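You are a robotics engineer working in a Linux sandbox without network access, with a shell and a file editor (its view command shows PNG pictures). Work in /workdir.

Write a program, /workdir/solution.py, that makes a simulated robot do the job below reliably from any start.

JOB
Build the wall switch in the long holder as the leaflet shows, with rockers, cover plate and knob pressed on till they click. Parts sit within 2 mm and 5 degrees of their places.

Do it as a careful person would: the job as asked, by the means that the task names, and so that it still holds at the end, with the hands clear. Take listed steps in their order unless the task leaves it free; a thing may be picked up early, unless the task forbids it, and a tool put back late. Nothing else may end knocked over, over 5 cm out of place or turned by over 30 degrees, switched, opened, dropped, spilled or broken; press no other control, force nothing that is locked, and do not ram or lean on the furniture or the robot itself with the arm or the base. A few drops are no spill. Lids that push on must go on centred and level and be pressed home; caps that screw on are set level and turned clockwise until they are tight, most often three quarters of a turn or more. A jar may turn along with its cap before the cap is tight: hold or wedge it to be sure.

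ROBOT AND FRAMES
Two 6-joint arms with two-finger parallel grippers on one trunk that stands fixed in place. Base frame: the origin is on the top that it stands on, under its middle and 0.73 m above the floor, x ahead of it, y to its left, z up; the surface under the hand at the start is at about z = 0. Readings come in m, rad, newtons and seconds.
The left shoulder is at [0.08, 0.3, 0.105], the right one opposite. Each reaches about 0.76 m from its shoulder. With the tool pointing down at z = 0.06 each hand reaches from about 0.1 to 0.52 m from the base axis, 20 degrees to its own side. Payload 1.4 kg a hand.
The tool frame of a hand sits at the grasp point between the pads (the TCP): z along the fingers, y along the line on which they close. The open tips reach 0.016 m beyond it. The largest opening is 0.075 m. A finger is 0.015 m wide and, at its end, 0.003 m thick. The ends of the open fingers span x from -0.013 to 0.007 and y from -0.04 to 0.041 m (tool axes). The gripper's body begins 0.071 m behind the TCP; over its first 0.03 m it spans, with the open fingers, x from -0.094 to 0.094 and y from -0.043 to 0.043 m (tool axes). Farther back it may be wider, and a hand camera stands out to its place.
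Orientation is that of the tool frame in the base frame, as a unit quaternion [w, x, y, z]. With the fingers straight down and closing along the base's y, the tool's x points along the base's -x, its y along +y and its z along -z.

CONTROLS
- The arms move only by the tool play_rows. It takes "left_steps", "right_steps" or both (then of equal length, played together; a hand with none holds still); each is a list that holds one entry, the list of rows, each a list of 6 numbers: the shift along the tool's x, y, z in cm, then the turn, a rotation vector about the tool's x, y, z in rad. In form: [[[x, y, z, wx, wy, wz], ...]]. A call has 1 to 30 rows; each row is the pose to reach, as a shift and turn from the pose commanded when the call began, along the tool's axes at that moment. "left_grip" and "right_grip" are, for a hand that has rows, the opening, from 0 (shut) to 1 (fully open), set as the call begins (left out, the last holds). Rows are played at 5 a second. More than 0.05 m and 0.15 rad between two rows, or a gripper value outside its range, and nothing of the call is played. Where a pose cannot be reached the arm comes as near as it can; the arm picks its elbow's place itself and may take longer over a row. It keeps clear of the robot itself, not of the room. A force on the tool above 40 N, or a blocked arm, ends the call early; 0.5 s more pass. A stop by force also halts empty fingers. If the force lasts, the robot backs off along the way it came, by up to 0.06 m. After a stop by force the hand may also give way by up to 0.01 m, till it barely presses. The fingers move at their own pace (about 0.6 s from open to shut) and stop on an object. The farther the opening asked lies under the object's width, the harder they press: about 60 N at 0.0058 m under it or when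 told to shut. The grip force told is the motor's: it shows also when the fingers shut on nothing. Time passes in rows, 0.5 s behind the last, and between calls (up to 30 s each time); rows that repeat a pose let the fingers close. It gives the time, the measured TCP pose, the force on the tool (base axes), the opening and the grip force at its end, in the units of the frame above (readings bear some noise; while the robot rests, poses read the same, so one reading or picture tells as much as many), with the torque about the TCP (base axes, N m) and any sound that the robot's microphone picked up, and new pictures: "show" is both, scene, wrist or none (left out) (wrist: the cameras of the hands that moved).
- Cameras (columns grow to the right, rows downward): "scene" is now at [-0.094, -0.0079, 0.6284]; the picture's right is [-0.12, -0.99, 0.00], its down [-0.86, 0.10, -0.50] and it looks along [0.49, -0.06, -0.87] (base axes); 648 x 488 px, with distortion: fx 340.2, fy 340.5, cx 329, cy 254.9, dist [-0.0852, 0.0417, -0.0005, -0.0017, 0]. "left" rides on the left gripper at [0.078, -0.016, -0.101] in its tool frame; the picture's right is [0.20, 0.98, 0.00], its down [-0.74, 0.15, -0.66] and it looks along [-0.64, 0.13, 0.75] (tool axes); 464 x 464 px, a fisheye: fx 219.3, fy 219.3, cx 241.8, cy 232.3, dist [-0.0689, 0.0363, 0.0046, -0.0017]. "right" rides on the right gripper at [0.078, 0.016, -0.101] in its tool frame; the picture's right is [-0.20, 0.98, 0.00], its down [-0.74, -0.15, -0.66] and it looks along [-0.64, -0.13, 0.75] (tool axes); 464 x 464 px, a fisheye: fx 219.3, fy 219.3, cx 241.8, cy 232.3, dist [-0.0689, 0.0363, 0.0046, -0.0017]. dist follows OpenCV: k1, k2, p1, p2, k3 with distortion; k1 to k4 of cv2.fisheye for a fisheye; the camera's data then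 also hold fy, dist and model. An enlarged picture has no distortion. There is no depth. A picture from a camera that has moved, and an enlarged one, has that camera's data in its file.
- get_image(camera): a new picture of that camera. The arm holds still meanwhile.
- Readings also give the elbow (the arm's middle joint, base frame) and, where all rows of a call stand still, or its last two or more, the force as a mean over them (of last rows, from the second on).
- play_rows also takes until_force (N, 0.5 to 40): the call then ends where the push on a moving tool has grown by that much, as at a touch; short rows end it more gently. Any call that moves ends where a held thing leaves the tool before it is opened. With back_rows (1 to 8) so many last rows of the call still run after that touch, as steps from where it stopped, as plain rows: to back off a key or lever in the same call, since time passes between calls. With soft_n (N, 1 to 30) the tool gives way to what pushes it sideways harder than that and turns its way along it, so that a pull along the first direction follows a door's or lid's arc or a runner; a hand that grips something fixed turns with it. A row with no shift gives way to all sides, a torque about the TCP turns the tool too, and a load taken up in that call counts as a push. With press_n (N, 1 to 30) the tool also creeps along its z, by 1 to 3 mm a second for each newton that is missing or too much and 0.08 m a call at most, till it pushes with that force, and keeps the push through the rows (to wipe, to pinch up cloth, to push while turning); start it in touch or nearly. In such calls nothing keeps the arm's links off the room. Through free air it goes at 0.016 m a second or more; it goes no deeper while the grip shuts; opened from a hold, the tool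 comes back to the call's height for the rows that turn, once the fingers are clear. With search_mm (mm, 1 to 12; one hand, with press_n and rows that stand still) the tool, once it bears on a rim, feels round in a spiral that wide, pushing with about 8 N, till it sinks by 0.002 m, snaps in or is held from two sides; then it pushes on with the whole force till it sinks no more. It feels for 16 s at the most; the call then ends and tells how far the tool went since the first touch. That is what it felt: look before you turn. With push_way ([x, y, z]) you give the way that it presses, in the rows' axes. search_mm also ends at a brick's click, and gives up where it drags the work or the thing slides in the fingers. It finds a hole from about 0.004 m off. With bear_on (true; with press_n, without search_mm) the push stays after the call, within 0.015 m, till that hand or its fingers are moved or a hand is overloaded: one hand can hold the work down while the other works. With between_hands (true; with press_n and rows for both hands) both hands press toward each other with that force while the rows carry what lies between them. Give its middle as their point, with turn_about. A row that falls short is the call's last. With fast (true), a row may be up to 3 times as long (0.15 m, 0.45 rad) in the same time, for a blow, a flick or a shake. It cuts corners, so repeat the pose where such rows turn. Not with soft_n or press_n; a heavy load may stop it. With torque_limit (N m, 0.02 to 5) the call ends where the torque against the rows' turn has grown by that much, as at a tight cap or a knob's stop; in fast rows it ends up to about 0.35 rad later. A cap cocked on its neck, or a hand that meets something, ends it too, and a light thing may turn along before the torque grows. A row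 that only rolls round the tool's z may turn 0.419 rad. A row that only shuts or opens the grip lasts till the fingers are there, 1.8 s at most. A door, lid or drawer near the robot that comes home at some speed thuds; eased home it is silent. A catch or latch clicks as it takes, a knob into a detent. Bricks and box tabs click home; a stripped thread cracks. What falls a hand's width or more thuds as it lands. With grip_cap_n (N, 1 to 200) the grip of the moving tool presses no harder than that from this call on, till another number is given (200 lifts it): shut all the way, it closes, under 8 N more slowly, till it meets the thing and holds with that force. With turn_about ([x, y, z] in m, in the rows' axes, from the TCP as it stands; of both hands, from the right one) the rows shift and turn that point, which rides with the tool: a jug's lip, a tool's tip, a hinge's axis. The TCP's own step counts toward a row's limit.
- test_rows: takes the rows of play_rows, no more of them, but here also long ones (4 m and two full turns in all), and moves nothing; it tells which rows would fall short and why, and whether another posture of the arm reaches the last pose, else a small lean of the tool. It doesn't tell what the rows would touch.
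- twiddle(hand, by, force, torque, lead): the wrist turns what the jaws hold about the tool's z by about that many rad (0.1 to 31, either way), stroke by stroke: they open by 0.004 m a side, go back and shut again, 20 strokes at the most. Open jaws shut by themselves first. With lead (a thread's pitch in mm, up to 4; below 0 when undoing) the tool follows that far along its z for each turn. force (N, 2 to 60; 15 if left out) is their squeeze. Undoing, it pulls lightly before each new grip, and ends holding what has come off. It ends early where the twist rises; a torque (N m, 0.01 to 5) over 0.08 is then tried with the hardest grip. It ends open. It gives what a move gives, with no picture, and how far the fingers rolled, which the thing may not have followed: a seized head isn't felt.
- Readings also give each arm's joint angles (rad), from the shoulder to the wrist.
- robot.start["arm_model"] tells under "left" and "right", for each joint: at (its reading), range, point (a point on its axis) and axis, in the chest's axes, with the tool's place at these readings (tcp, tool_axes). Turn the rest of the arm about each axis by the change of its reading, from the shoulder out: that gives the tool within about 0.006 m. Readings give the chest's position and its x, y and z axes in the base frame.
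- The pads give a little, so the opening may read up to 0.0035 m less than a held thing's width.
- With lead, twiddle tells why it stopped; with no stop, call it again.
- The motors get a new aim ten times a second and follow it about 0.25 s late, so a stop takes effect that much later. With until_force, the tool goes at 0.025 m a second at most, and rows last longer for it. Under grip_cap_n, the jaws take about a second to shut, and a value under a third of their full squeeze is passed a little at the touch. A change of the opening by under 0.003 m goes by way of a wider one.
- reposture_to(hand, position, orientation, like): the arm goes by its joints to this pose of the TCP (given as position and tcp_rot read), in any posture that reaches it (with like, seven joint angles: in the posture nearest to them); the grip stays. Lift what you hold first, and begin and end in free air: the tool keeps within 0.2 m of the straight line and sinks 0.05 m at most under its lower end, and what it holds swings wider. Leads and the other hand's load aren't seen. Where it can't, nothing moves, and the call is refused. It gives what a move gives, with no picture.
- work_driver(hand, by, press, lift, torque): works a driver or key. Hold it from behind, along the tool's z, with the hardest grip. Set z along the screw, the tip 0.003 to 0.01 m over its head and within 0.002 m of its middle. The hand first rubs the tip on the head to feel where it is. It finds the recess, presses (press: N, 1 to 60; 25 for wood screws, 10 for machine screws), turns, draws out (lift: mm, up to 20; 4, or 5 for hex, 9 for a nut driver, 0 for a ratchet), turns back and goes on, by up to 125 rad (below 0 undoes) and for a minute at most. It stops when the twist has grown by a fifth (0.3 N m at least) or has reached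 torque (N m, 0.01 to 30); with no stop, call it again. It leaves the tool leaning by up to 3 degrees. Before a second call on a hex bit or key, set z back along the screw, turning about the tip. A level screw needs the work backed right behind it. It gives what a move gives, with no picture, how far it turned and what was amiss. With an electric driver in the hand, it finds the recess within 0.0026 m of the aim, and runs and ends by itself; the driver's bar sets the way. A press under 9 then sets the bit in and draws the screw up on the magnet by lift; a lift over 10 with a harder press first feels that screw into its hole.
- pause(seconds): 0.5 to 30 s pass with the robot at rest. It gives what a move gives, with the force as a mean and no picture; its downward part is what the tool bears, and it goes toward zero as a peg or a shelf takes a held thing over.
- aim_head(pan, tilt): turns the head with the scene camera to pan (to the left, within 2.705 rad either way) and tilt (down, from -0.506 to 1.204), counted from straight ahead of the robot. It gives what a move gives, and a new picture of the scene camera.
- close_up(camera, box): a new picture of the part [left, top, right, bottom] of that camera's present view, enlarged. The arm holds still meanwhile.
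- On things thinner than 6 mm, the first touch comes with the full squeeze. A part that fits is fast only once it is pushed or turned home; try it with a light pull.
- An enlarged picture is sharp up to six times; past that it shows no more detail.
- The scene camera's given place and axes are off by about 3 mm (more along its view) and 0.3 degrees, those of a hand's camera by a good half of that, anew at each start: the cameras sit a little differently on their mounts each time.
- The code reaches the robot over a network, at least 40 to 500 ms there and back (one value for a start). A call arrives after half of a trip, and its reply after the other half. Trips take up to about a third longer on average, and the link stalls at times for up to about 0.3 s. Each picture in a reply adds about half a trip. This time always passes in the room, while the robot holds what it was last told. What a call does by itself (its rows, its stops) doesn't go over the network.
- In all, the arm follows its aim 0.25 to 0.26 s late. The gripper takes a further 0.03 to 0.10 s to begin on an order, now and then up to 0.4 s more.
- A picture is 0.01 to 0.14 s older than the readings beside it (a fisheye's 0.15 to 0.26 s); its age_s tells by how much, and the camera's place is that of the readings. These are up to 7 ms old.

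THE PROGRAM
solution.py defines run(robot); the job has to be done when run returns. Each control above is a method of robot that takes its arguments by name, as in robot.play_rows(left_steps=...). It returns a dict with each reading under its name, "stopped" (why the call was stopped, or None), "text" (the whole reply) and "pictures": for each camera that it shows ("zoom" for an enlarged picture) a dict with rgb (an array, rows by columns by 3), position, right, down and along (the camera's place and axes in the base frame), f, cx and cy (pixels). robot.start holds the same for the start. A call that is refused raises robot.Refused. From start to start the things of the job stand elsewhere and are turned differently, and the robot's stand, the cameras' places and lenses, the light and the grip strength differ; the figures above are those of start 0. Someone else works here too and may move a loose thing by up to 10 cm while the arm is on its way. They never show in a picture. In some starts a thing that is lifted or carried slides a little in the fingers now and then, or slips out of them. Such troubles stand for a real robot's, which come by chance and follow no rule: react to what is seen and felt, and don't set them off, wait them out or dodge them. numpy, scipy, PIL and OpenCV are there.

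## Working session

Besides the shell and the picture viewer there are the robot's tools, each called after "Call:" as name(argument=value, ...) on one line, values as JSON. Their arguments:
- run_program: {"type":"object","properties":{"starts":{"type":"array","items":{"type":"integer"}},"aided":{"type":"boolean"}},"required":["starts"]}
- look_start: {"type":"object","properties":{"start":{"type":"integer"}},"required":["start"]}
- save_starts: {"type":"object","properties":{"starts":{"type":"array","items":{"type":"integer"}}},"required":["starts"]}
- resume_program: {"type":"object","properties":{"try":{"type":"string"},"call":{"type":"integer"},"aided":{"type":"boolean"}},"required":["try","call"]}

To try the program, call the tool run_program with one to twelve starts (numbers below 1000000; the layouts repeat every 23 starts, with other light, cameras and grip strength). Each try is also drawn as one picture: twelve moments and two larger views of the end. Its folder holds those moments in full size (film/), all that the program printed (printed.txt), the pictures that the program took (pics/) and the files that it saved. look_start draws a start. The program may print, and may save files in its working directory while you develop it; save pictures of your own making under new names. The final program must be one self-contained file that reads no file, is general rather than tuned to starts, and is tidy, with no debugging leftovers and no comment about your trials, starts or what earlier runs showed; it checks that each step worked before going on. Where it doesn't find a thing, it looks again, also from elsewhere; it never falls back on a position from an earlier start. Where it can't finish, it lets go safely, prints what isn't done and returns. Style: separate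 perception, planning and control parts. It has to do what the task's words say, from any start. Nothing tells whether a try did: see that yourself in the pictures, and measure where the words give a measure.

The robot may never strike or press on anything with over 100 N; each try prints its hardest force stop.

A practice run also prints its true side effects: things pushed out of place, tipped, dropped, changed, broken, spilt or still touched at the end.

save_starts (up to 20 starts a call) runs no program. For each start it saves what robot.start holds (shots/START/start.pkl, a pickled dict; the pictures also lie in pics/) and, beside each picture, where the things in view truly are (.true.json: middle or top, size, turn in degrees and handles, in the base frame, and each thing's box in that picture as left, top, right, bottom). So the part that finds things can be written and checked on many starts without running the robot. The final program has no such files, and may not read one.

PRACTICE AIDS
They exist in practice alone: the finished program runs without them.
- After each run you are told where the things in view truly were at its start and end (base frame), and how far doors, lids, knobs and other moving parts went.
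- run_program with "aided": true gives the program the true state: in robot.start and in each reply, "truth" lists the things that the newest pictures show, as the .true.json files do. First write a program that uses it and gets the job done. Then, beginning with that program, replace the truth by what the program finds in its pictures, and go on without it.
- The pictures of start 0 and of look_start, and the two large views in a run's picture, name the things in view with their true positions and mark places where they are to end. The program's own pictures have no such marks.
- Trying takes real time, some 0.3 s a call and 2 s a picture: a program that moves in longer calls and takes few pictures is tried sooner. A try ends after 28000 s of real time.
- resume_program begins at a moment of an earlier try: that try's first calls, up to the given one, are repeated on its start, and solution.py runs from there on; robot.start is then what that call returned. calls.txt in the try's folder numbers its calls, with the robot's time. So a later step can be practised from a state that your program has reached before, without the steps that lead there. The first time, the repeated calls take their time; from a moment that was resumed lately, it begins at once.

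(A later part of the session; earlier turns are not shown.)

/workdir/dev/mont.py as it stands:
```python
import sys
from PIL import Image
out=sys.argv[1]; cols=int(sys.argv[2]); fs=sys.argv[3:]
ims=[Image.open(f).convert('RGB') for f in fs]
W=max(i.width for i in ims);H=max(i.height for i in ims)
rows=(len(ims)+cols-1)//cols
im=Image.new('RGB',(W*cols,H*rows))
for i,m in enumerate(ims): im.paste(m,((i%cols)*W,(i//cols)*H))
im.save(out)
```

```bash
cd /workdir; cat src/65_scout.py src/55_steps.py; cat dev/tum.py dev/st.py
```

```text
class Scout:
    """Points the cameras at the bench to find the holder, the leaflet and the loose parts."""

    TILE = 0.23

    def __init__(self, rig, arms):
        self.rig, self.arms = rig, arms

    def scene_view(self, middle, half, height=20 * MM):
        """An enlarged scene picture of a square on the bench; the head turns if it has to."""
        corners = box_corners((-half, -half, 0), (half, half, height)) + (*middle[:2], 0)
        lens = self.rig.lenses["scene"]
        inner = 0.3 * corners + 0.7 * corners.mean(axis=0)
        if not lens.shows(lens.pixels(carry(inverse(lens.pose), inner))).all():
            self.rig.aim_head(corners.mean(axis=0))
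        return self.rig.close_up("scene", carry(inverse(self.rig.lenses["scene"].pose), corners))

    def screens(self, view):
        return [(solid.moved(inverse(view.pose)), 0.0) for arm in self.arms for solid in arm.limbs(arm.angles, 0.04)]

    def find_large(self, overview, kind):
        """The best sighting of a large thing: guessed from an overview and confirmed close up."""
        found = []
        for guess in find_parts(overview, [kind], (0.25, 0), 0.6, least=0.4)[:4]:
            middle, half = guess.pose[:2, 3], kind.radius + 20 * MM
            view = self.scene_view(middle, half)
            found += find_parts(view, [kind], middle, half, self.screens(view))
            if any(part.support > 0.8 for part in found):
                break
        return max(found, key=lambda part: part.support, default=None)

    def find_holder(self):
        """The holder's pose, with its label toward the robot."""
        for aside in (0, 0.25, -0.25):
            self.rig.aim_head(np.array([0.26, aside, 0]))
            holder = self.find_large(self.rig.lenses["scene"], HOLDER)
            if holder:
                return holder.pose @ flat(yaw=np.pi * (holder.pose[0, 1] < 0))
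        raise Setback("the holder was not found")

    def find_leaflet(self, holder):
        """The pose of the leaflet, which stands somewhere behind the holder."""
        behind = holder @ flat(0.02, 0.18)
        middle = carry(behind, (0, 0.07, 0.1))
        sureness = sureness_of(0.1, 1 * MM, 0.2 * DEG, 0.3)
        variants = [(0, y, 0, 0, 0, yaw * DEG) for y in (-0.04, 0, 0.04) for yaw in np.arange(-12, 12.1, 1.5)]
        for half in (0.28, 0.36):
            view = self.scene_view(middle, half, 0.22)
            screens = self.screens(view)
            rough = seek_shape(view, LEAFLET, inverse(view.pose) @ behind, sureness, 0.12, screens, variants, tries=8)
            columns = [seek_shape(view, LEAFLET, rough.pose @ flat(0.134 * column), sureness, 0.015, screens)
                       for column in (-1, 0, 1)]
            fit = max(columns, key=lambda fit: fit.support * fit.share)
            if fit.support > 0.5:
                return grounded(view, fit.pose)
            self.rig.aim_head(middle)
        raise Setback("the leaflet was not found")

    def scan_from_head(self, bench):
        """Lists the loose parts that the scene camera shows."""
        kinds = bench.needed
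        self.rig.aim_head(carry(bench.holder, (0, -0.06, 0)))
        overview = self.rig.lenses["scene"]
        found = [part for kind in kinds if kind.large and (part := self.find_large(overview, kind))]
        for step in itertools.product(np.arange(-2, 3), np.arange(-2.5, 3)):
            middle = carry(bench.holder, (0, -0.03, 0))[:2] + self.TILE * np.array(step)
            if bench.covers(middle, 0.3 * self.TILE):
                half = self.TILE / 2 + 25 * MM
                found += find_parts(self.scene_view(middle, half), [k for k in kinds if not k.large], middle, half)
        bench.note(found)

    def suspects(self, bench, kind, point, ring, tries):
        """What may be a fallen part in one ring of squares round a point, the likeliest first."""
        half, found = 50 * MM + kind.radius, []
        for step in itertools.product(range(-ring, ring + 1), repeat=2):
            middle = np.array([*(point[:2] + 0.1 * np.array(step)), 20 * MM])
            if max(1, *np.abs(step)) == ring and bench.covers(middle, 0.07):
                view = self.scene_view(middle, half, 40 * MM)
                parts = find_tumbled(view, kind, middle, half, bench, self.screens(view), tries, least=22)
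                found += distinct((part for part in parts if bench.covers(part.middle, 0.08)), merit_of)[:1]
        return distinct(found, merit_of)

    def blind_spots(self, bench, point):
        """The spots round a point that the arms hide from the scene camera, the nearest first."""
        steps = sorted(itertools.product(range(-2, 3), repeat=2), key=np.linalg.norm)
        spots = np.insert(point[:2] + 65 * MM * np.array(steps), 2, 10 * MM, axis=1)
        eye = self.rig.lenses["scene"].pose[:3, 3]
        hidden = np.any([solid.hides(eye, spots) for arm in self.arms for solid in arm.limbs(arm.angles, 0.05)], axis=0)
        return [spot for spot in spots[hidden] if bench.covers(spot, 0.03)]

    @staticmethod
    def examine(bench, arm, kind, point):
        """The ways in which a part near a point may lie, as a hand's camera shows it."""
        half = kind.radius + 30 * MM
        view, eye = arm.close_up(point, half), arm.camera[:3, 3]
        points = [eye + (point - eye) * (eye[2] - height) / (eye[2] - point[2]) for height in (10 * MM, 35 * MM)]
        return [part for point in points
                for part in find_tumbled(view, kind, point, half, bench, arm.screens(), 300, least=35)]

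    @staticmethod
    def scan_from_hand(bench, arm, kinds, steps=((0, 0),)):
        """Looks for parts in squares round the spot under a hand's camera; whether one more was found."""
        known = sum(map(bench.spare, kinds))
        rivals = [kind for kind in LOOK_ALIKES if kind in bench.needed and set(kinds) & set(LOOK_ALIKES)]
        for ahead, aside in steps:
            middle = carry(arm.tool, (0.05 + 0.1 * ahead, 0.11 * aside, 0)) * (1, 1, 0)
            view = arm.close_up(middle, 0.14)
            bench.note(find_parts(view, list(dict.fromkeys(kinds + rivals)), middle, 0.15, arm.screens()))
            if sum(map(bench.spare, kinds)) > known:
                return True
        return False
@dataclass(eq=False)
class Seat:
    """One step of the leaflet: a kind of part, and its place on the part that takes it."""
    kind: Kind
    base: object                # the seat of the part that takes it
    x_mm: float
    z_mm: float
    pose: np.ndarray = None     # where the part sits, once it is in

    @property
    def place(self):
        return self.base.pose @ flat(self.x_mm * MM, 0, self.z_mm * MM)

    @property
    def stack(self):
        """The seats from the holder up to this one."""
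        return (self.base.stack if self.base else []) + [self]


def is_home(miss):
    """Whether a part that is six numbers off its place counts as sitting in it."""
    return np.abs(miss[:3]).max() < 1.6 * MM and np.abs(miss[3:]).max() < 4 * DEG


def leaflet_steps(holder_pose):
    """The holder and then the thirteen parts in the leaflet's order; x runs right as seen from the label."""
    holder = Seat(HOLDER, None, 0, 0, holder_pose)
    frame = Seat(FRAME, holder, 0, 11)
    modules = [Seat(kind, frame, (bay - 1.5) * BAY_PITCH, 3) for bay, kind in enumerate((BODY, BODY, BODY, DIMMER))]
    sliders = [Seat(SLIDER, body, 0, 14) for body in modules[:3]]
    rockers = [Seat(kind, slider, 0, 5) for kind, slider in zip((RED_ROCKER, WHITE_ROCKER, WHITE_ROCKER), sliders)]
    return [holder, frame, *modules, *sliders, *rockers, Seat(COVER, frame, 0, 12), Seat(KNOB, modules[3], 0, 20)]


class Bench:
    """What is known to stand on the bench.  Its constants are in the holder's axes."""

    WORK_AREA = np.array([(-0.46, -0.34), (0.45, 0.28)])
    KEEP_OUT = {"wall": ((-2, 0.42, -1), (2, 1, 2)), "sill": ((-0.16, 0.36, 0.18), (2, 1, 0.34)),
                "shelf": ((-2, -2, -1), (-0.64, 1, 2)), "other kit": ((0.53, -0.2, 0), (2, 1, 0.11)),
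                "other leaflet": ((0.5, 0.19, 0), (2, 1, 0.28))}

    def __init__(self, holder, leaflet):
        self.holder, self.leaflet = holder, leaflet
        self.seats = leaflet_steps(holder)
        self.loose = []
        self.unseen = []    # the sightings that no hand could get to, or that it came for and did not find
        self.patience = 2   # how often that may happen at one spot
        self.furniture = [Solid(box_corners(*box)).moved(holder) for box in self.KEEP_OUT.values()]
        self.board = LEAFLET.solids[0].moved(leaflet)

    @property
    def next_mat(self):
        """The solid within which the flat parts of the other kit lie."""
        return Solid(box_corners((0.425, -0.09, 0), (2, 1, 0.02))).moved(self.holder)

    @property
    def filled(self):
        return [seat for seat in self.seats if seat.pose is not None]

    @property
    def empty(self):
        return [seat for seat in self.seats if seat.pose is None]

    @property
    def things(self):
        return self.loose + self.filled

    @property
    def assembly(self):
        """The solids of the holder and of the parts in it."""
        return [solid for seat in self.filled for solid in seat.kind.solids(seat.pose)]

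    @property
    def needed(self):
        return list(dict.fromkeys(seat.kind for seat in self.empty))

    @property
    def missing(self):
        return [kind for kind in self.needed if self.spare(kind) < 0]

    def spare(self, kind):
        """How many more parts of a kind have been found than are still to be fitted."""
        return sum(part.kind.upright is kind for part in self.loose) - sum(seat.kind is kind for seat in self.empty)

    def stock(self, kind):
        """The loose parts of a kind to choose from: one that lies on the work, else the clearest sightings."""
        parts = sorted((part for part in self.loose if part.kind.upright is kind), key=lambda part: -part.support)
        return [part for part in parts if part.perched] or parts[:[s.kind for s in self.empty].count(kind)]

    def covers(self, point, margin=0.0):
        """Whether a point lies in the work area, grown by a margin."""
        spot = carry(inverse(self.holder), (*point[:2], 0))[:2]
        return (spot > self.WORK_AREA[0] - margin).all() and (spot < self.WORK_AREA[1] + margin).all()

    def forget(self, part):
        """Gives up a sighting that has proved of no use."""
        self.loose.remove(part)
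        self.unseen.append(part)

    def refutes(self, part):
        """Whether this sighting was given up too often to believe in it."""
        return sum(old.kind is part.kind and same_spot(old, part) for old in self.unseen) >= self.patience

    def note(self, sightings):
        """Takes in parts that were seen.  Where a part suits two kinds nearly as well, the kit's numbers decide."""
        taken = Obstacles([self.board, *HOLDER.solids(self.holder)])
        fresh = [part for part in sightings if self.covers(part.pose[:3, 3]) and not self.refutes(part)
                 and taken.clearance(balls_of([part.pose[:3, 3] + 5 * MM * UP], 0)) > 0]
        for old, new in itertools.product(self.unseen + self.loose, fresh):
            if old.kind is new.kind and same_spot(old, new):
                new.failed_grasps = old.failed_grasps
        self.loose = distinct(fresh + [old for old in self.loose
                                       if not any(new.kind is old.kind.upright and overlap(old, new) for new in fresh)])
        swaps = [(old.support - new.support, old, new) for old in self.loose for new in fresh if same_spot(old, new)]
        for loss, old, new in sorted(swaps, key=lambda swap: swap[0]):
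            if loss < 0.15 and old in self.loose and self.spare(new.kind) < 0 < self.spare(old.kind.upright):
                self.loose[self.loose.index(old)] = new

    @contextmanager
    def lacking(self, part):
        """The bench as if a loose part had been taken away."""
        self.loose.remove(part)
        try:
            yield
        finally:
            self.loose.append(part)

    def solids(self, without=()):
        """Everything that an arm has to keep clear of, but for the given parts and seats."""
        things = [thing for thing in self.things if thing not in without]
        return [*self.furniture, self.board.grown(6 * MM),
                *(solid for thing in things for solid in thing.kind.solids(thing.pose))]
"""data set of fallen-part searches"""
exec(open('/workdir/dev/sd.py').read())
import os,time
class Up(pickle.Unpickler):
    def persistent_load(s,i): return None if i=='spy' else eval(i[1:])
TUM=sorted(glob.glob('/workdir/runs/02?_*/tum/*.pkl'))
def tload(f):
    d=load(f); run=f[:f.index('/tum/')]; n=int(f[-7:-4]); d['kind']=k=KINDS[d['kind']]
    m=max(x for x in (int(os.path.basename(s)[:-4]) for s in glob.glob(run+'/state/*.pkl')) if x<n)
    d['bench']=b=Up(open(f'{run}/state/{m}.pkl','rb')).load().bench
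    keep=[p for p in b.loose if p.kind.upright is not k]+[Sighting(stances(KINDS[a])[s],P,1) for a,s,P in d['others'] if a==k.name and not any(np.allclose(P,x.pose,atol=.002) for x in b.filled)]
    b.loose=keep; d['cam']='hand' if d['view'].width<500 else 'head'; v=d['view']
    T=[t for t in d['truth'] if t['name']==k.name and not any(o.kind.upright is k and np.linalg.norm(carry(o.pose,o.kind.size*UP/2)-t['centre'])<(.0085 if o in b.filled else .02) for o in b.filled+b.loose)]
    d['T']=[t for t in T if np.linalg.norm(np.cross(unit(d['point']-v.pose[:3,3]),t['centre']-v.pose[:3,3]))<1.2*d['half']-k.radius*.7]; d['allT']=T
    d['name']=f[14:17]+'_'+f[23:-4].replace('/tum','')
    return d
def is_true(d,mid):
    e=d['view'].pose[:3,3]; return any(np.linalg.norm(np.cross(unit(mid-e),t['centre']-e))<.014 for t in d['allT'])
"""load a saved state: b=state(run,n)"""
__name__='x'
exec(open('/workdir/dev/plan_all.py').read())
class Up(pickle.Unpickler):
    def persistent_load(s,i): return None if i=='spy' else eval(i[1:])
def state(run,n):
    b=Up(open(f'/workdir/runs/{run}/state/{n}.pkl','rb')).load()
    f=open(f'/workdir/runs/{run}/rec.pkl','rb')
    try:
        while True:
            r=pickle.load(f)
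            if r['n']>n: break
            b.rig.readings=r['read']
    except EOFError: pass
    b.planner=Planner(b.bench,b.arms)
    return b
```

```bash
cd /workdir; sed -n 72,150p runs/045_start183/log.txt | cut -c1-220
```

```text
101 156.6   watch line_up [0.94, 0.96] miss [ 0.5  0.2 11.9 -0.1 -0.2 -0.2] hold [-1.1  0.2  0.9  0.1  0.6  0. ] jump [-0.1 -0.2  0.1  0.1  0.   0. ] Fz 1.3
103 160.3   watch push_home [0.93, 0.98] miss [-0.   0.2  0.4  0.2 -0.1 -0.3] hold [-1.1 -0.   1.  -0.1  0.5 -0.1] jump [ 0.1  0.  -0.  -0.1  0.1 -0.1] Fz 5.2
103 160.3   PUSH switch body True
106 163.1   CONFIRM switch body [0.96, 0.92] [-0.   0.1 -0.1 -0.2  0.7 -0.5] 
106 163.1 == 4 switch body
106 163.1 LEG right body 517,-73 0.93 turn 90 lean -0 cant 20 open 38 cost 10.0 RELAY [240. -20. 150.] 4.9s
110 183.7 wake right err [-1.7  8.1  3.2  2.  -0.  -1.4] [0.92]
112 190.4   locate [0.99] miss [-15.7  18.   76.1  -0.2   0.7   0.4] moved [ 2.8 -1.9  0. ] jump [ 1.1 -2.7 -4.2 -0.2 -0.2 -0.3]
114 193.4   locate [0.98] miss [-0.  -2.1 32.4 -0.4 -0.3 -0.1] moved [ 0.3 -0.4 -0.1] jump [-0.2 -0.3 -0.5  0.2 -0.2 -0.2]
116 195.7   locate [0.99] miss [-1.   3.8 -3.3  0.5  0.5  0.1] moved [ 0.7 -0.5  0.1] jump [ 0.6 -0.8  0.2  0.1  0.1  0. ]
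118 197.9   locate [0.99] miss [0.4 1.  0.1 0.1 0.2 0.4] moved [-0.6  0.  -0.3] jump [ 0.5  0.4 -0.2  0.   0.1  0.1]
120 200.4   got 22.0 hold [  4.1  -0.9  -0.4  -0.3 -19.6  -0.1] err [ 7.9  2.5  4.6  1.7 -0.7 -1.5]
122 204.9   bring [0.65, 0.65, 0.65] hold [  5.1  -0.5  -0.7  -0.2 -19.2   0.5]
124 207.3    # stopped in row 1 (right hand): the held thing left the tool; the commanded pose is now the measured one stopped in row 1 (right hand): the held thing left the tool; the commanded pose is now the measured o
124 207.3 !! SETBACK in set_down : the right arm was stopped: stopped in row 1 (right hand): the held thing left the tool; the commanded pose is now the measured one []
129 215.3    tumbled head body/inv 212,-2,150 z-1 t35 0.75 merit 69 8s rival 44
132 215.3    tumbled head body/inv 212,-2,150 z-1 t36 0.75 merit 67 8s rival 41
138 263.9    tumbled hand body 208,-3 z7 t36 0.64 merit 47 9s rival 0
138 263.9    tumbled hand body 208,-3 z7 t36 0.64 merit 47 7s rival 0
138 263.9 HUNTED ['body 208,-3 z7 t36 0.64'] truth []
138 263.9 LEG right body 208,-3 z7 t36 0.64 turn 180 lean 16 cant 0 open 56 cost 2.5 0.1s
140 286.9    tumbled hand body/inv 206,-2,149 z7 t36 0.91 merit 84 9s rival 0
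140 286.9    tumbled hand body/inv 206,-2,150 z7 t36 0.91 merit 82 8s rival 0
140 286.9 !! SETBACK in reconsider : the switch body lies otherwise than it seemed []
140 286.9 LEG right body/inv 206,-2,149 z7 t36 0.91 turn 180 lean -35 cant 0 open 56 cost 0.8 0.0s
143 316.2    tumbled hand None None 3s None
143 316.2    tumbled hand None None 3s None
144 316.2   locate [0.71] miss [44.3  3.2 55.9  0.6  1.4 -0.5] moved [-1.  -0.2  0.5] jump [-0.9  0.8  0.  -0.2 -0.1 -0. ]
153 335.7    tumbled head body/inv 212,-2,150 z-1 t36 0.75 merit 68 7s rival 41
157 335.7 wake right err [ 0.4 -6.  -0.3  1.9 -0.1 -1.5] [0.66]
159 378.3    tumbled hand body 207,-3 z7 t36 0.63 merit 43 10s rival 0
159 378.3    tumbled hand body 207,-3 z7 t36 0.63 merit 43 8s rival 0
159 378.3 HUNTED ['body 207,-3 z7 t36 0.63'] truth []
159 378.3 !! SETBACK in locate : the switch body is not where it was seen []
159 378.3 LEG right body 207,-3 z7 t36 0.63 turn 180 lean 16 cant 0 open 56 cost 2.5 0.1s
161 403.1    tumbled hand body/inv 206,-2,150 z7 t35 0.92 merit 85 10s rival 48
161 403.1    tumbled hand body/inv 216,-8,-30 z8 t40 0.76 merit 48 10s rival 45
161 403.1 !! SETBACK in reconsider : the switch body lies otherwise than it seemed []
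161 403.1 LEG right body/inv 206,-2,150 z7 t35 0.92 turn 180 lean -35 cant 0 open 56 cost 0.8 0.0s
164 435.6    tumbled hand None None 3s None
164 435.6    tumbled hand None None 3s None
165 435.6   locate [0.71] miss [43.4  1.9 56.3  0.6  1.9 -0.2] moved [-0.9 -0.3  0.2] jump [-0.6  0.7  0.1 -0.2 -0.  -0. ]
174 456.3    tumbled head body/inv 212,-2,150 z-1 t36 0.75 merit 67 8s rival 42
178 456.3 wake right err [ 0.5 -6.1 -0.4  1.9 -0.  -1.5] [0.66]
180 504.6    tumbled hand body 206,-3 z7 t36 0.64 merit 43 10s rival 0
180 504.6    tumbled hand body 206,-3 z8 t36 0.64 merit 43 9s rival 0
180 504.6 HUNTED ['body 206,-3 z8 t36 0.64'] truth []
180 504.6 !! SETBACK in locate : the switch body is not where it was seen []
180 504.6 LEG right body 206,-3 z8 t36 0.64 turn 180 lean 16 cant 0 open 56 cost 2.5 0.1s
182 530.5    tumbled hand body/inv 206,-2,150 z7 t35 0.93 merit 87 12s rival 42
182 530.5    tumbled hand body/inv 206,-2,150 z7 t35 0.93 merit 86 10s rival 40
182 530.5 !! SETBACK in reconsider : the switch body lies otherwise than it seemed []
182 530.5 LEG right body/inv 206,-2,150 z7 t35 0.93 turn 180 lean -35 cant 0 open 56 cost 0.8 0.0s
185 564.2    tumbled hand None None 3s None
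185 564.2    tumbled hand None None 3s None
186 564.2   locate [0.71] miss [43.3  2.8 57.   0.1  2.1 -0.3] moved [-1.1 -0.2  0.4] jump [-0.7  0.6 -0.1 -0.2 -0.  -0. ]
195 584.9    tumbled head body/inv 212,-2,150 z-1 t36 0.75 merit 67 9s rival 43
199 584.9 wake right err [ 0.4 -6.2 -0.6  1.9  0.  -1.5] [0.66]
201 631.0    tumbled hand body 207,-3 z7 t36 0.64 merit 44 10s rival 0
201 631.0    tumbled hand body 207,-3 z7 t36 0.64 merit 44 9s rival 0
201 631.0 HUNTED ['body 207,-3 z7 t36 0.64'] truth []
201 631.0 !! SETBACK in locate : the switch body is not where it was seen []
201 631.0 LEG right body 207,-3 z7 t36 0.64 turn 180 lean 16 cant 0 open 56 cost 2.5 0.1s
203 656.2    tumbled hand body/inv 206,-2,150 z7 t35 0.83 merit 72 10s rival 49
203 656.2    tumbled hand body/side 205,-2,-29 z6 t29 0.71 merit 50 9s rival 48
203 656.2 !! SETBACK in reconsider : the switch body lies otherwise than it seemed []
203 656.2 LEG right body/inv 206,-2,150 z7 t35 0.83 turn 180 lean -35 cant 0 open 56 cost 0.8 0.0s
206 687.3    tumbled hand None None 3s None
206 687.3    tumbled hand None None 3s None
214 704.9    tumbled head body/inv 212,-2,150 z-1 t36 0.75 merit 70 8s rival 44
218 704.9 wake right err [ 0.3 -6.2 -0.6  1.9 -0.  -1.5] [0.69]
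220 750.1    tumbled hand body 205,-3 z8 t36 0.64 merit 44 10s rival 0
220 750.1    tumbled hand body 205,-3 z8 t36 0.64 merit 44 8s rival 0
220 750.1 HUNTED ['body 205,-3 z8 t36 0.64'] truth []
220 750.1 !! SETBACK in locate : the switch body is not where it was seen []
220 750.1 LEG right body 205,-3 z8 t36 0.64 turn 180 lean 16 cant 0 open 56 cost 2.5 0.1s
222 775.2    tumbled hand body/inv 205,-2,150 z7 t36 0.92 merit 86 10s rival 42
222 775.2    tumbled hand body/inv 205,-2,150 z7 t36 0.92 merit 86 9s rival 41
222 775.2 !! SETBACK in reconsider : the switch body lies otherwise than it seemed []
```

```bash
cd /workdir; R=runs/045_start183; python dev/mont.py dev/m.png 4 $R/dbg/138.jpg $R/dbg/140.jpg $R/dbg/143.jpg $R/dbg/159.jpg $R/dbg/161.jpg $R/dbg/164.jpg $R/dbg/165.jpg $R/dbg/167.jpg $R/dbg/241.jpg $R/dbg/245.jpg $R/dbg/250.jpg $R/dbg/255.jpg; ls $R/dbg | tr '\n' ' ' | cut -c300-1200
```

```text
.jpg 069.jpg 071.jpg 073.jpg 075.jpg 077.jpg 079.jpg 082.jpg 085.jpg 087.jpg 089.jpg 093.jpg 095.jpg 097.jpg 099.jpg 101.jpg 103.jpg 106.jpg 110.jpg 112.jpg 114.jpg 116.jpg 118.jpg 122.jpg 128.jpg 129.jpg 130.jpg 131.jpg 132.jpg 133.jpg 134.jpg 135.jpg 136.jpg 138.jpg 140.jpg 143.jpg 144.jpg 146.jpg 149.jpg 150.jpg 151.jpg 152.jpg 153.jpg 154.jpg 155.jpg 156.jpg 157.jpg 159.jpg 161.jpg 164.jpg 165.jpg 167.jpg 170.jpg 171.jpg 172.jpg 173.jpg 174.jpg 175.jpg 176.jpg 177.jpg 178.jpg 180.jpg 182.jpg 185.jpg 186.jpg 188.jpg 191.jpg 192.jpg 193.jpg 194.jpg 195.jpg 196.jpg 197.jpg 198.jpg 199.jpg 201.jpg 203.jpg 206.jpg 207.jpg 210.jpg 211.jpg 212.jpg 213.jpg 214.jpg 215.jpg 216.jpg 217.jpg 218.jpg 220.jpg 222.jpg 225.jpg 226.jpg 228.jpg 231.jpg 232.jpg 233.jpg 234.jpg 235.jpg 236.jpg 237.jpg 238.jpg 239.jpg 241.jpg 245.jpg 250.jpg 255.jpg 260.jpg 261.jpg 264.jpg 265.jpg 266.jpg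 267.jpg 268.jpg 
```

View /workdir/dev/m.png

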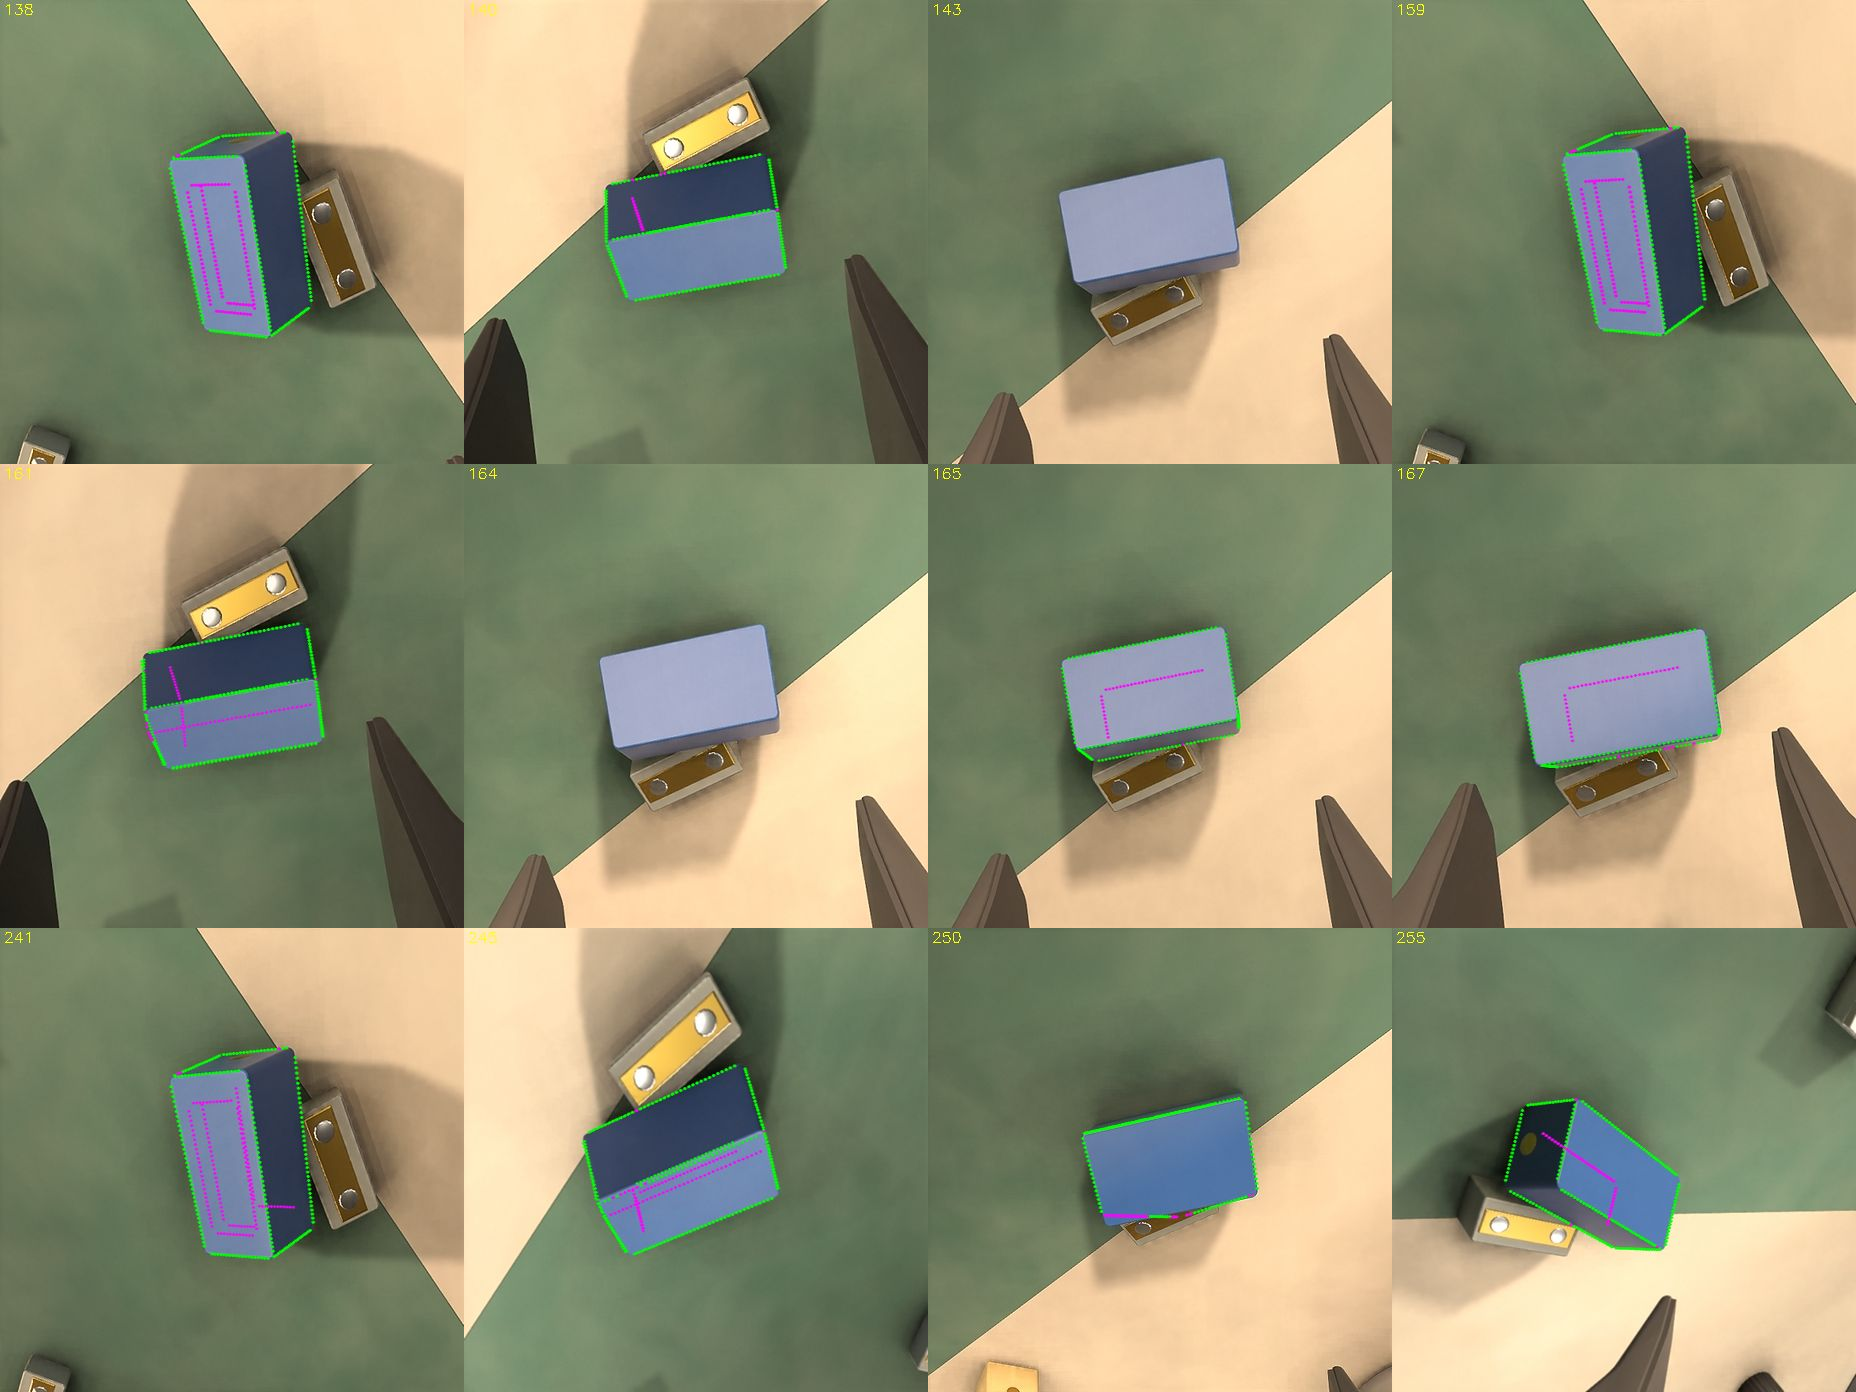

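```bash
cd /workdir; cat src/20_shape.py src/25_kit.py
```

```text
# ======================================================================================
# The kit's shapes
# ======================================================================================

class Shape:
    """A thing's edges as sample points, and the solids that it fills.  Drawn in millimetres.

    A sample has a place, a direction, the normals of the two faces that meet there, the
    radius that rounds them off, a weight and, inside a pocket, the mouth it is seen through.
    """

    NO_MOUTH = (0, 0, 0, 0, 0)
    play = 0.3 * MM    # how far an edge may lie from where it is drawn

    def __init__(self, pitch):
        self.pitch = pitch
        self.rows = []
        self.solids = []

    def sample(self, place, direction, first, second, radius=0.0, weight=1.0, mouth=NO_MOUTH):
        first, second = unit(first), unit(second)
        axis = np.asarray(place, float) - radius * (first + second) / (1 + first @ second)
        self.rows.append([*axis * MM, *unit(direction), *first, *second, radius * MM, weight,
                          *np.multiply(mouth, MM)])

    def line(self, start, end, first=UP, second=UP, **style):
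        start, end = np.asarray(start, float), np.asarray(end, float)
        count = self.count(np.linalg.norm(end - start))
        for share in (np.arange(count) + 0.5) / count:
            self.sample(start + share * (end - start), end - start, first, second, **style)
        return self

    def count(self, length):
        return max(1, int(round(length / self.pitch)))

    def outline(self, size, z, middle=(0, 0), trim=0.5, face=1, wall=0, **style):
        """Four sides of a level rectangle; face: up or down; wall: outward, inward or none."""
        for axis, sign in itertools.product((0, 1), (-1, 1)):
            out, along = sign * np.eye(3)[axis], np.eye(3)[1 - axis]
            centre = np.array([*middle, z]) + out * size[axis] / 2
            half = along * (size[1 - axis] / 2 - trim)
            first = face * UP if face else wall * out
            self.line(centre - half, centre + half, first, wall * out if wall else first, **style)
        return self

    def circle(self, diameter, z, middle=(0, 0), slopes=(0, 0), **style):
        """A level circle; the slopes tell by how many degrees its two faces look outward rather than up."""
        for angle in np.linspace(0, 2 * np.pi, self.count(np.pi * diameter), endpoint=False):
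            out = np.array([np.cos(angle), np.sin(angle), 0.0])
            self.sample(np.array([*middle, z]) + out * diameter / 2, np.cross(UP, out),
                        *(np.cos(slope * DEG) * UP + np.sin(slope * DEG) * out for slope in slopes), **style)
        return self

    def posts(self, size, low, high, corner):
        """The four upright, rounded edges of a block."""
        for sx, sy in itertools.product((-1, 1), repeat=2):
            x, y = sx * size[0] / 2, sy * size[1] / 2
            self.line((x, y, low + 0.5), (x, y, high - 0.5), (sx, 0, 0), (0, sy, 0), radius=corner)
        return self

    def fill(self, size, low, high, middle=(0, 0)):
        corners = box_corners((-size[0] / 2, -size[1] / 2, low), (size[0] / 2, size[1] / 2, high))
        self.solids.append(Solid((corners + (*middle, 0)) * MM))
        return self

    def block(self, size, height, corner, bevel):
        self.outline(size, height, trim=corner, wall=1, radius=bevel)
        self.outline(size, 0, trim=corner, face=-1, wall=1, radius=bevel, weight=0.5)
        return self.posts(size, 0, height, corner)

    def pocket(self, size, top, floor, middle=(0, 0), bevel=0.0, floor_weight=0.3):
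        mouth = (*middle, top, size[0] / 2, size[1] / 2)
        self.outline(size, top, middle, trim=1.0, wall=-1, radius=bevel)
        return self.outline(size, floor, middle, trim=1.0, face=0, wall=-1, weight=floor_weight, mouth=mouth)

    def table(self):
        return np.array(self.rows)

    def seen_from(self, eye):
        """Places, directions and weights of the samples; the weight is 0 where one can't be seen."""
        table = self.table
        axis, direction, first, second = (table[:, k:k + 3] for k in (0, 3, 6, 9))
        radius, weight, mouth = table[:, 12], table[:, 13], table[:, 14:]
        ray = unit(eye - axis)
        facing = ((first * ray).sum(1) > 0.02).astype(int) + ((second * ray).sum(1) > 0.02)
        crest = unit(first + second)
        rim = unit(np.cross(direction, ray))
        rim *= np.sign((rim * crest).sum(1))[:, None]
        places = axis + radius[:, None] * np.where(facing[:, None] == 2, crest, rim)
        soft = (facing == 2) & (radius > 0.9 * MM)
        at_mouth = places + ray * ((mouth[:, 2] - places[:, 2]) / np.maximum(ray[:, 2], 1e-3))[:, None]
        sunk = (mouth[:, 3] > 0) & ((np.abs(at_mouth[:, :2] - mouth[:, :2]) > mouth[:, 3:]).any(1) | (ray[:, 2] < 0))
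        slant = np.linalg.norm(np.cross(direction, ray), axis=1)
        return places, direction, weight * slant * ((facing > 0) & ~soft & ~sunk)


class Group:
    """Several shapes at fixed poses, seen as one; they may hide each other."""

    def __init__(self, members, play=Shape.play):
        self.members, self.play = list(members), play
        self.owned = [[solid.moved(pose) for solid in shape.solids] for shape, pose in self.members]
        self.solids = [solid for solids in self.owned for solid in solids]

    def seen_from(self, eye):
        parts = []
        for index, (shape, pose) in enumerate(self.members):
            places, directions, weights = shape.seen_from(carry(inverse(pose), eye))
            places = carry(pose, places)
            for other, solids in enumerate(self.owned):
                for solid in solids if other != index else ():
                    weights = weights * ~solid.hides(eye, places, 0.1 * MM)
            parts.append((places, directions @ pose[:3, :3].T, weights))
        return tuple(np.concatenate(column) for column in zip(*parts))
BAY_PITCH = 25.0


def holder_shape():
    size, top = (174.9, 95.1), 15.7
    shape = Shape(2.5).block(size, top, 5.6, 0.2).fill(size, 0, top - 5)
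    shape.pocket((127.3, 54.9), top, 11)
    for sx, sy in itertools.product((-1, 1), repeat=2):
        shape.circle(6.8, top + 0.5, (sx * 79.6, sy * 40.6), weight=0.5)
    front = (0, -1, 0)
    label = [(x, -47.6, z) for x, z in ((-40.1, 3.2), (40.1, 3.2), (40.1, 11.9), (-40.1, 11.9))]
    for start, end in zip(label, label[1:] + label[:1]):
        shape.line(start, end, front, front, weight=0.5)
    return shape


def frame_shape():
    shape = Shape(2.0).block((126, 54), 12, 3.3, 0.2).fill((126, 54), 0, 12)
    for bay in range(4):
        shape.pocket((22.75, 40.75), 12, 3, ((bay - 1.5) * BAY_PITCH, 0), floor_weight=0.15)
    for side in (-1, 1):
        shape.circle(4.2, 12, (side * 56, 0))
    return shape


def body_shape():
    shape = Shape(1.0).block((22, 40), 19, 1.5, 0.4).fill((22, 40), 0, 19)
    return shape.pocket((13.8, 28.8), 19, 14, bevel=0.45)


def dimmer_shape():
    housing = Shape(1.0).block((22, 40), 19, 1.5, 0.4).fill((22, 40), 0, 19)
    shaft = Shape(1.0).posts((5.9, 5.9), 19, 27.5, 2.95).circle(5.9, 28.8, slopes=(0, 90), radius=1.4, weight=0.5)
    return Group([(housing, np.eye(4)), (shaft.fill((6, 6), 19, 29), np.eye(4))])


def slider_shape():
    shape = Shape(0.8).block((12.9, 28), 10.4, 0.8, 0.25).fill((13, 28), 0, 10.6)
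    shape.outline((6.9, 26.1), 10.5)
    for side in (-1, 1):
        shape.circle(4.9, 11, (0, side * 8.45), weight=0.5)
    return shape


def rocker_shape():
    size, half_x, half_y, crest, dip = (23.2, 40), 11.3, 19.75, 12.45, 9.25
    shape = Shape(1.0).posts(size, 0, 8, 1.0).fill(size, 0, 12)
    shape.outline(size, 0, trim=1, face=-1, wall=1, radius=0.4, weight=0.5)
    shape.outline((14.5, 29.65), 0, trim=1, face=-1, weight=0.5)
    shape.line((-half_x, 0, dip), (half_x, 0, dip), weight=0.6)
    for sy in (-1, 1):
        slope = (0, sy * (dip - crest), half_y)
        shape.line((-half_x, sy * half_y, crest), (half_x, sy * half_y, crest), slope, (0, sy, 0), radius=0.2)
        for sx in (-1, 1):
            shape.line((sx * half_x, 0, dip), (sx * half_x, sy * half_y, crest), slope, (sx, 0, 0), radius=0.2)
    return shape


def cover_shape():
    shape = Shape(2.0).block((140, 60), 7.5, 5.3, 0.6)
    for side in (-1, 1):
        shape.fill((140, 9), 0, 8, (0, side * 25.5)).fill((20, 42), 0, 8, (side * 60, 0))
    return shape.pocket((100.1, 41.9), 7.5, 0.3, bevel=0.4)


def knob_shape():
    shape = Shape(0.8).posts((21.1, 21.1), 0, 11, 10.55).fill((20, 20), 0, 15).circle(15.0, 15.3)
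    shape.circle(21.0, 12.3, slopes=(61, 90), radius=1.0).circle(17.7, 15.3, slopes=(0, 61), radius=1.0)
    return shape.circle(20.7, 0, slopes=(180, 90), radius=0.3, weight=0.7).circle(6.5, 0, slopes=(180, 180), weight=0.5)


def leaflet_shape():
    """The leaning board with its grid of steps; the origin is the middle of its lower edge."""
    lean = rigid((60 * DEG, 0, 0), (0, 0, 3))
    face = lean[:3, 2]
    shape = Shape(8.0)
    upright = [((x, 0), (x, 302)) for x in (-210, 210)] + [((x, 9), (x, 271)) for x in (-201, -67, 67, 201)]
    level = [((-210, y), (210, y)) for y in (0, 302)] + [((-201, y), (201, y)) for y in (95.5, 183, 271)]
    for start, end in upright + level:
        shape.line(carry(lean, (*start, 0)), carry(lean, (*end, 0)), face, face)
    profile = ((-3, 0), (-3, 6), (148, 266), (156, 266), (190, 0))
    shape.solids.append(Solid(np.array([(x, y, z) for x in (-210, 210) for y, z in profile]) * MM))
    return shape


@dataclass(frozen=True)
class Tint:
    """The ranges of a colour: the logarithms of red over green and of red over blue, and green itself."""
    red: tuple = (-0.15, 0.22)
    warmth: tuple = (-0.3, 0.5)
    green: tuple = (0, 300)

    def fits(self, colour):
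        red, green, blue = colour
        values = np.log(red / green), np.log(red / blue), green
        return all(low <= value <= high for value, (low, high) in zip(values, astuple(self)))


@dataclass(frozen=True, eq=False, repr=False)
class Kind:
    """A kind of part.  Its origin is the middle of its underside and it is fitted gripped across its y."""
    name: str
    shape: Shape
    size_mm: tuple
    face_mm: float          # height of the top face
    patch_mm: tuple         # (x from, x to, y from, y to): where, mirrored, the top shows its colour
    tint: Tint
    tips_mm: float = 0.0    # how high above its underside the fingertips end
    entry_mm: float = 0.0   # how far above its seat it first meets what guides it
    clicks: bool = False
    round: bool = False
    righted: object = None          # of a part that lies tipped: its kind after a quarter turn back about y
    righted_axes: object = None     # the pose of that kind's axes in this one's

    @property
    def upright(self):
        return self.righted.upright if self.righted else self

    @property
    def upright_axes(self):
        return self.righted_axes @ self.righted.upright_axes if self.righted else np.eye(4)

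    @property
    def size(self):
        return np.array(self.size_mm) * MM

    @property
    def radius(self):
        return np.hypot(*self.size[:2]) / 2

    @property
    def large(self):
        return self.radius > 50 * MM

    def corners(self):
        return box_corners(self.size * (-0.5, -0.5, 0), self.size * (0.5, 0.5, 1))

    def footprint(self):
        """Points spread over the ground that the part covers."""
        xs, ys = np.linspace(-0.5, 0.5, 11 if self.large else 3), np.linspace(-0.5, 0.5, 5)
        return np.array([(x * self.size[0], y * self.size[1], 2 * MM) for x in xs for y in ys])

    def solids(self, pose):
        return [solid.moved(pose) for solid in self.shape.solids]


def tipped(kind, yaw=0.0):
    """The kind that a part is when it is turned by a yaw and then falls over by a quarter turn about y."""
    turn = rigid((0, np.pi / 2, 0)) @ flat(yaw=yaw)
    corners = carry(turn, kind.corners)
    middle = carry(turn, kind.shape.solids[0].corners.mean(axis=0))
    axes = flat(*-middle[:2], -corners[:, 2].min()) @ turn
    size_mm = np.ptp(corners, axis=0) / MM
    return replace(kind, shape=Group([(kind.shape, axes)]), size_mm=size_mm, face_mm=size_mm[2],
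                   tips_mm=max(2.5, (middle[2] - corners[:, 2].min()) / MM - 4),
                   round=kind.upright.round and not kind.round, righted=kind, righted_axes=axes)


@functools.cache
def stances(kind):
    """The ways in which a part may come to lie: upright, on its side, upside down, on its end."""
    side = tipped(kind)
    return [kind] if kind.large else [kind, side, tipped(side)] + ([] if kind.round else [tipped(kind, np.pi / 2)])


GREY, WHITE, DARK = Tint(), Tint(warmth=(-0.18, 0.5), green=(85, 300)), Tint((-0.25, 0.35), (-0.5, 0.7), (0, 150))
BLUE, RED = Tint((-1.5, 0.08), (-3, -0.05)), Tint((0.25, 3), (0.1, 3))
OCHRE, BRASS = Tint((-0.06, 0.45), (-0.01, 1.4), (55, 300)), Tint((-0.08, 0.7), (-0.05, 3))
# For the colour of a part's top: the colour of the part as a whole, from any side.
BULK_TINTS = {GREY: Tint((-0.25, 0.3), (-0.4, 0.55)), WHITE: Tint((-0.2, 0.25), (-0.3, 0.5), (65, 300)), DARK: DARK,
              BLUE: Tint((-1.5, -0.08), (-3, -0.3)), RED: Tint((0.2, 3), (0.1, 3)),
              OCHRE: Tint((-0.08, 0.3), (0.17, 0.9)), BRASS: Tint((-0.28, 0.7), (-0.25, 3))}

HOLDER = Kind("holder", holder_shape(), (175, 95, 16), 15.7, (0, 70, 32, 44), GREY)
FRAME = Kind("switch frame", frame_shape(), (126, 54, 12), 12, (0, 58, 22, 25.5), GREY, 6, 5)
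BODY = Kind("switch body", body_shape(), (22, 40, 19), 19, (0, 9, 16, 18.5), BLUE, 11, 9)
DIMMER = Kind("dimmer module", dimmer_shape(), (22, 40, 29), 19, (0, 9, 10, 18), OCHRE, 11, 9)
SLIDER = Kind("contact slider", slider_shape(), (13, 28, 11), 10.4, (0, 2, 0, 4.5), BRASS, 5.5, 5)
RED_ROCKER = Kind("red rocker", rocker_shape(), (23.2, 40, 12.4), 11, (0, 9, 3, 17), RED, 3, 6, True)
WHITE_ROCKER = Kind("white rocker", RED_ROCKER.shape, (23.2, 40, 12.4), 11, (0, 9, 3, 17), WHITE, 3, 6, True)
COVER = Kind("cover plate", cover_shape(), (140, 60, 8), 7.5, (53, 66, 0, 26), WHITE, 1.5, 19.5, True)
KNOB = Kind("dimmer knob", knob_shape(), (21, 20.5, 15.3), 13, (6.2, 6.8, 6.2, 6.8), DARK, 4, 9, True, True)
LOOK_ALIKES = (DIMMER, WHITE_ROCKER)    # in warm light their colours differ little
LEAFLET = leaflet_shape()
```

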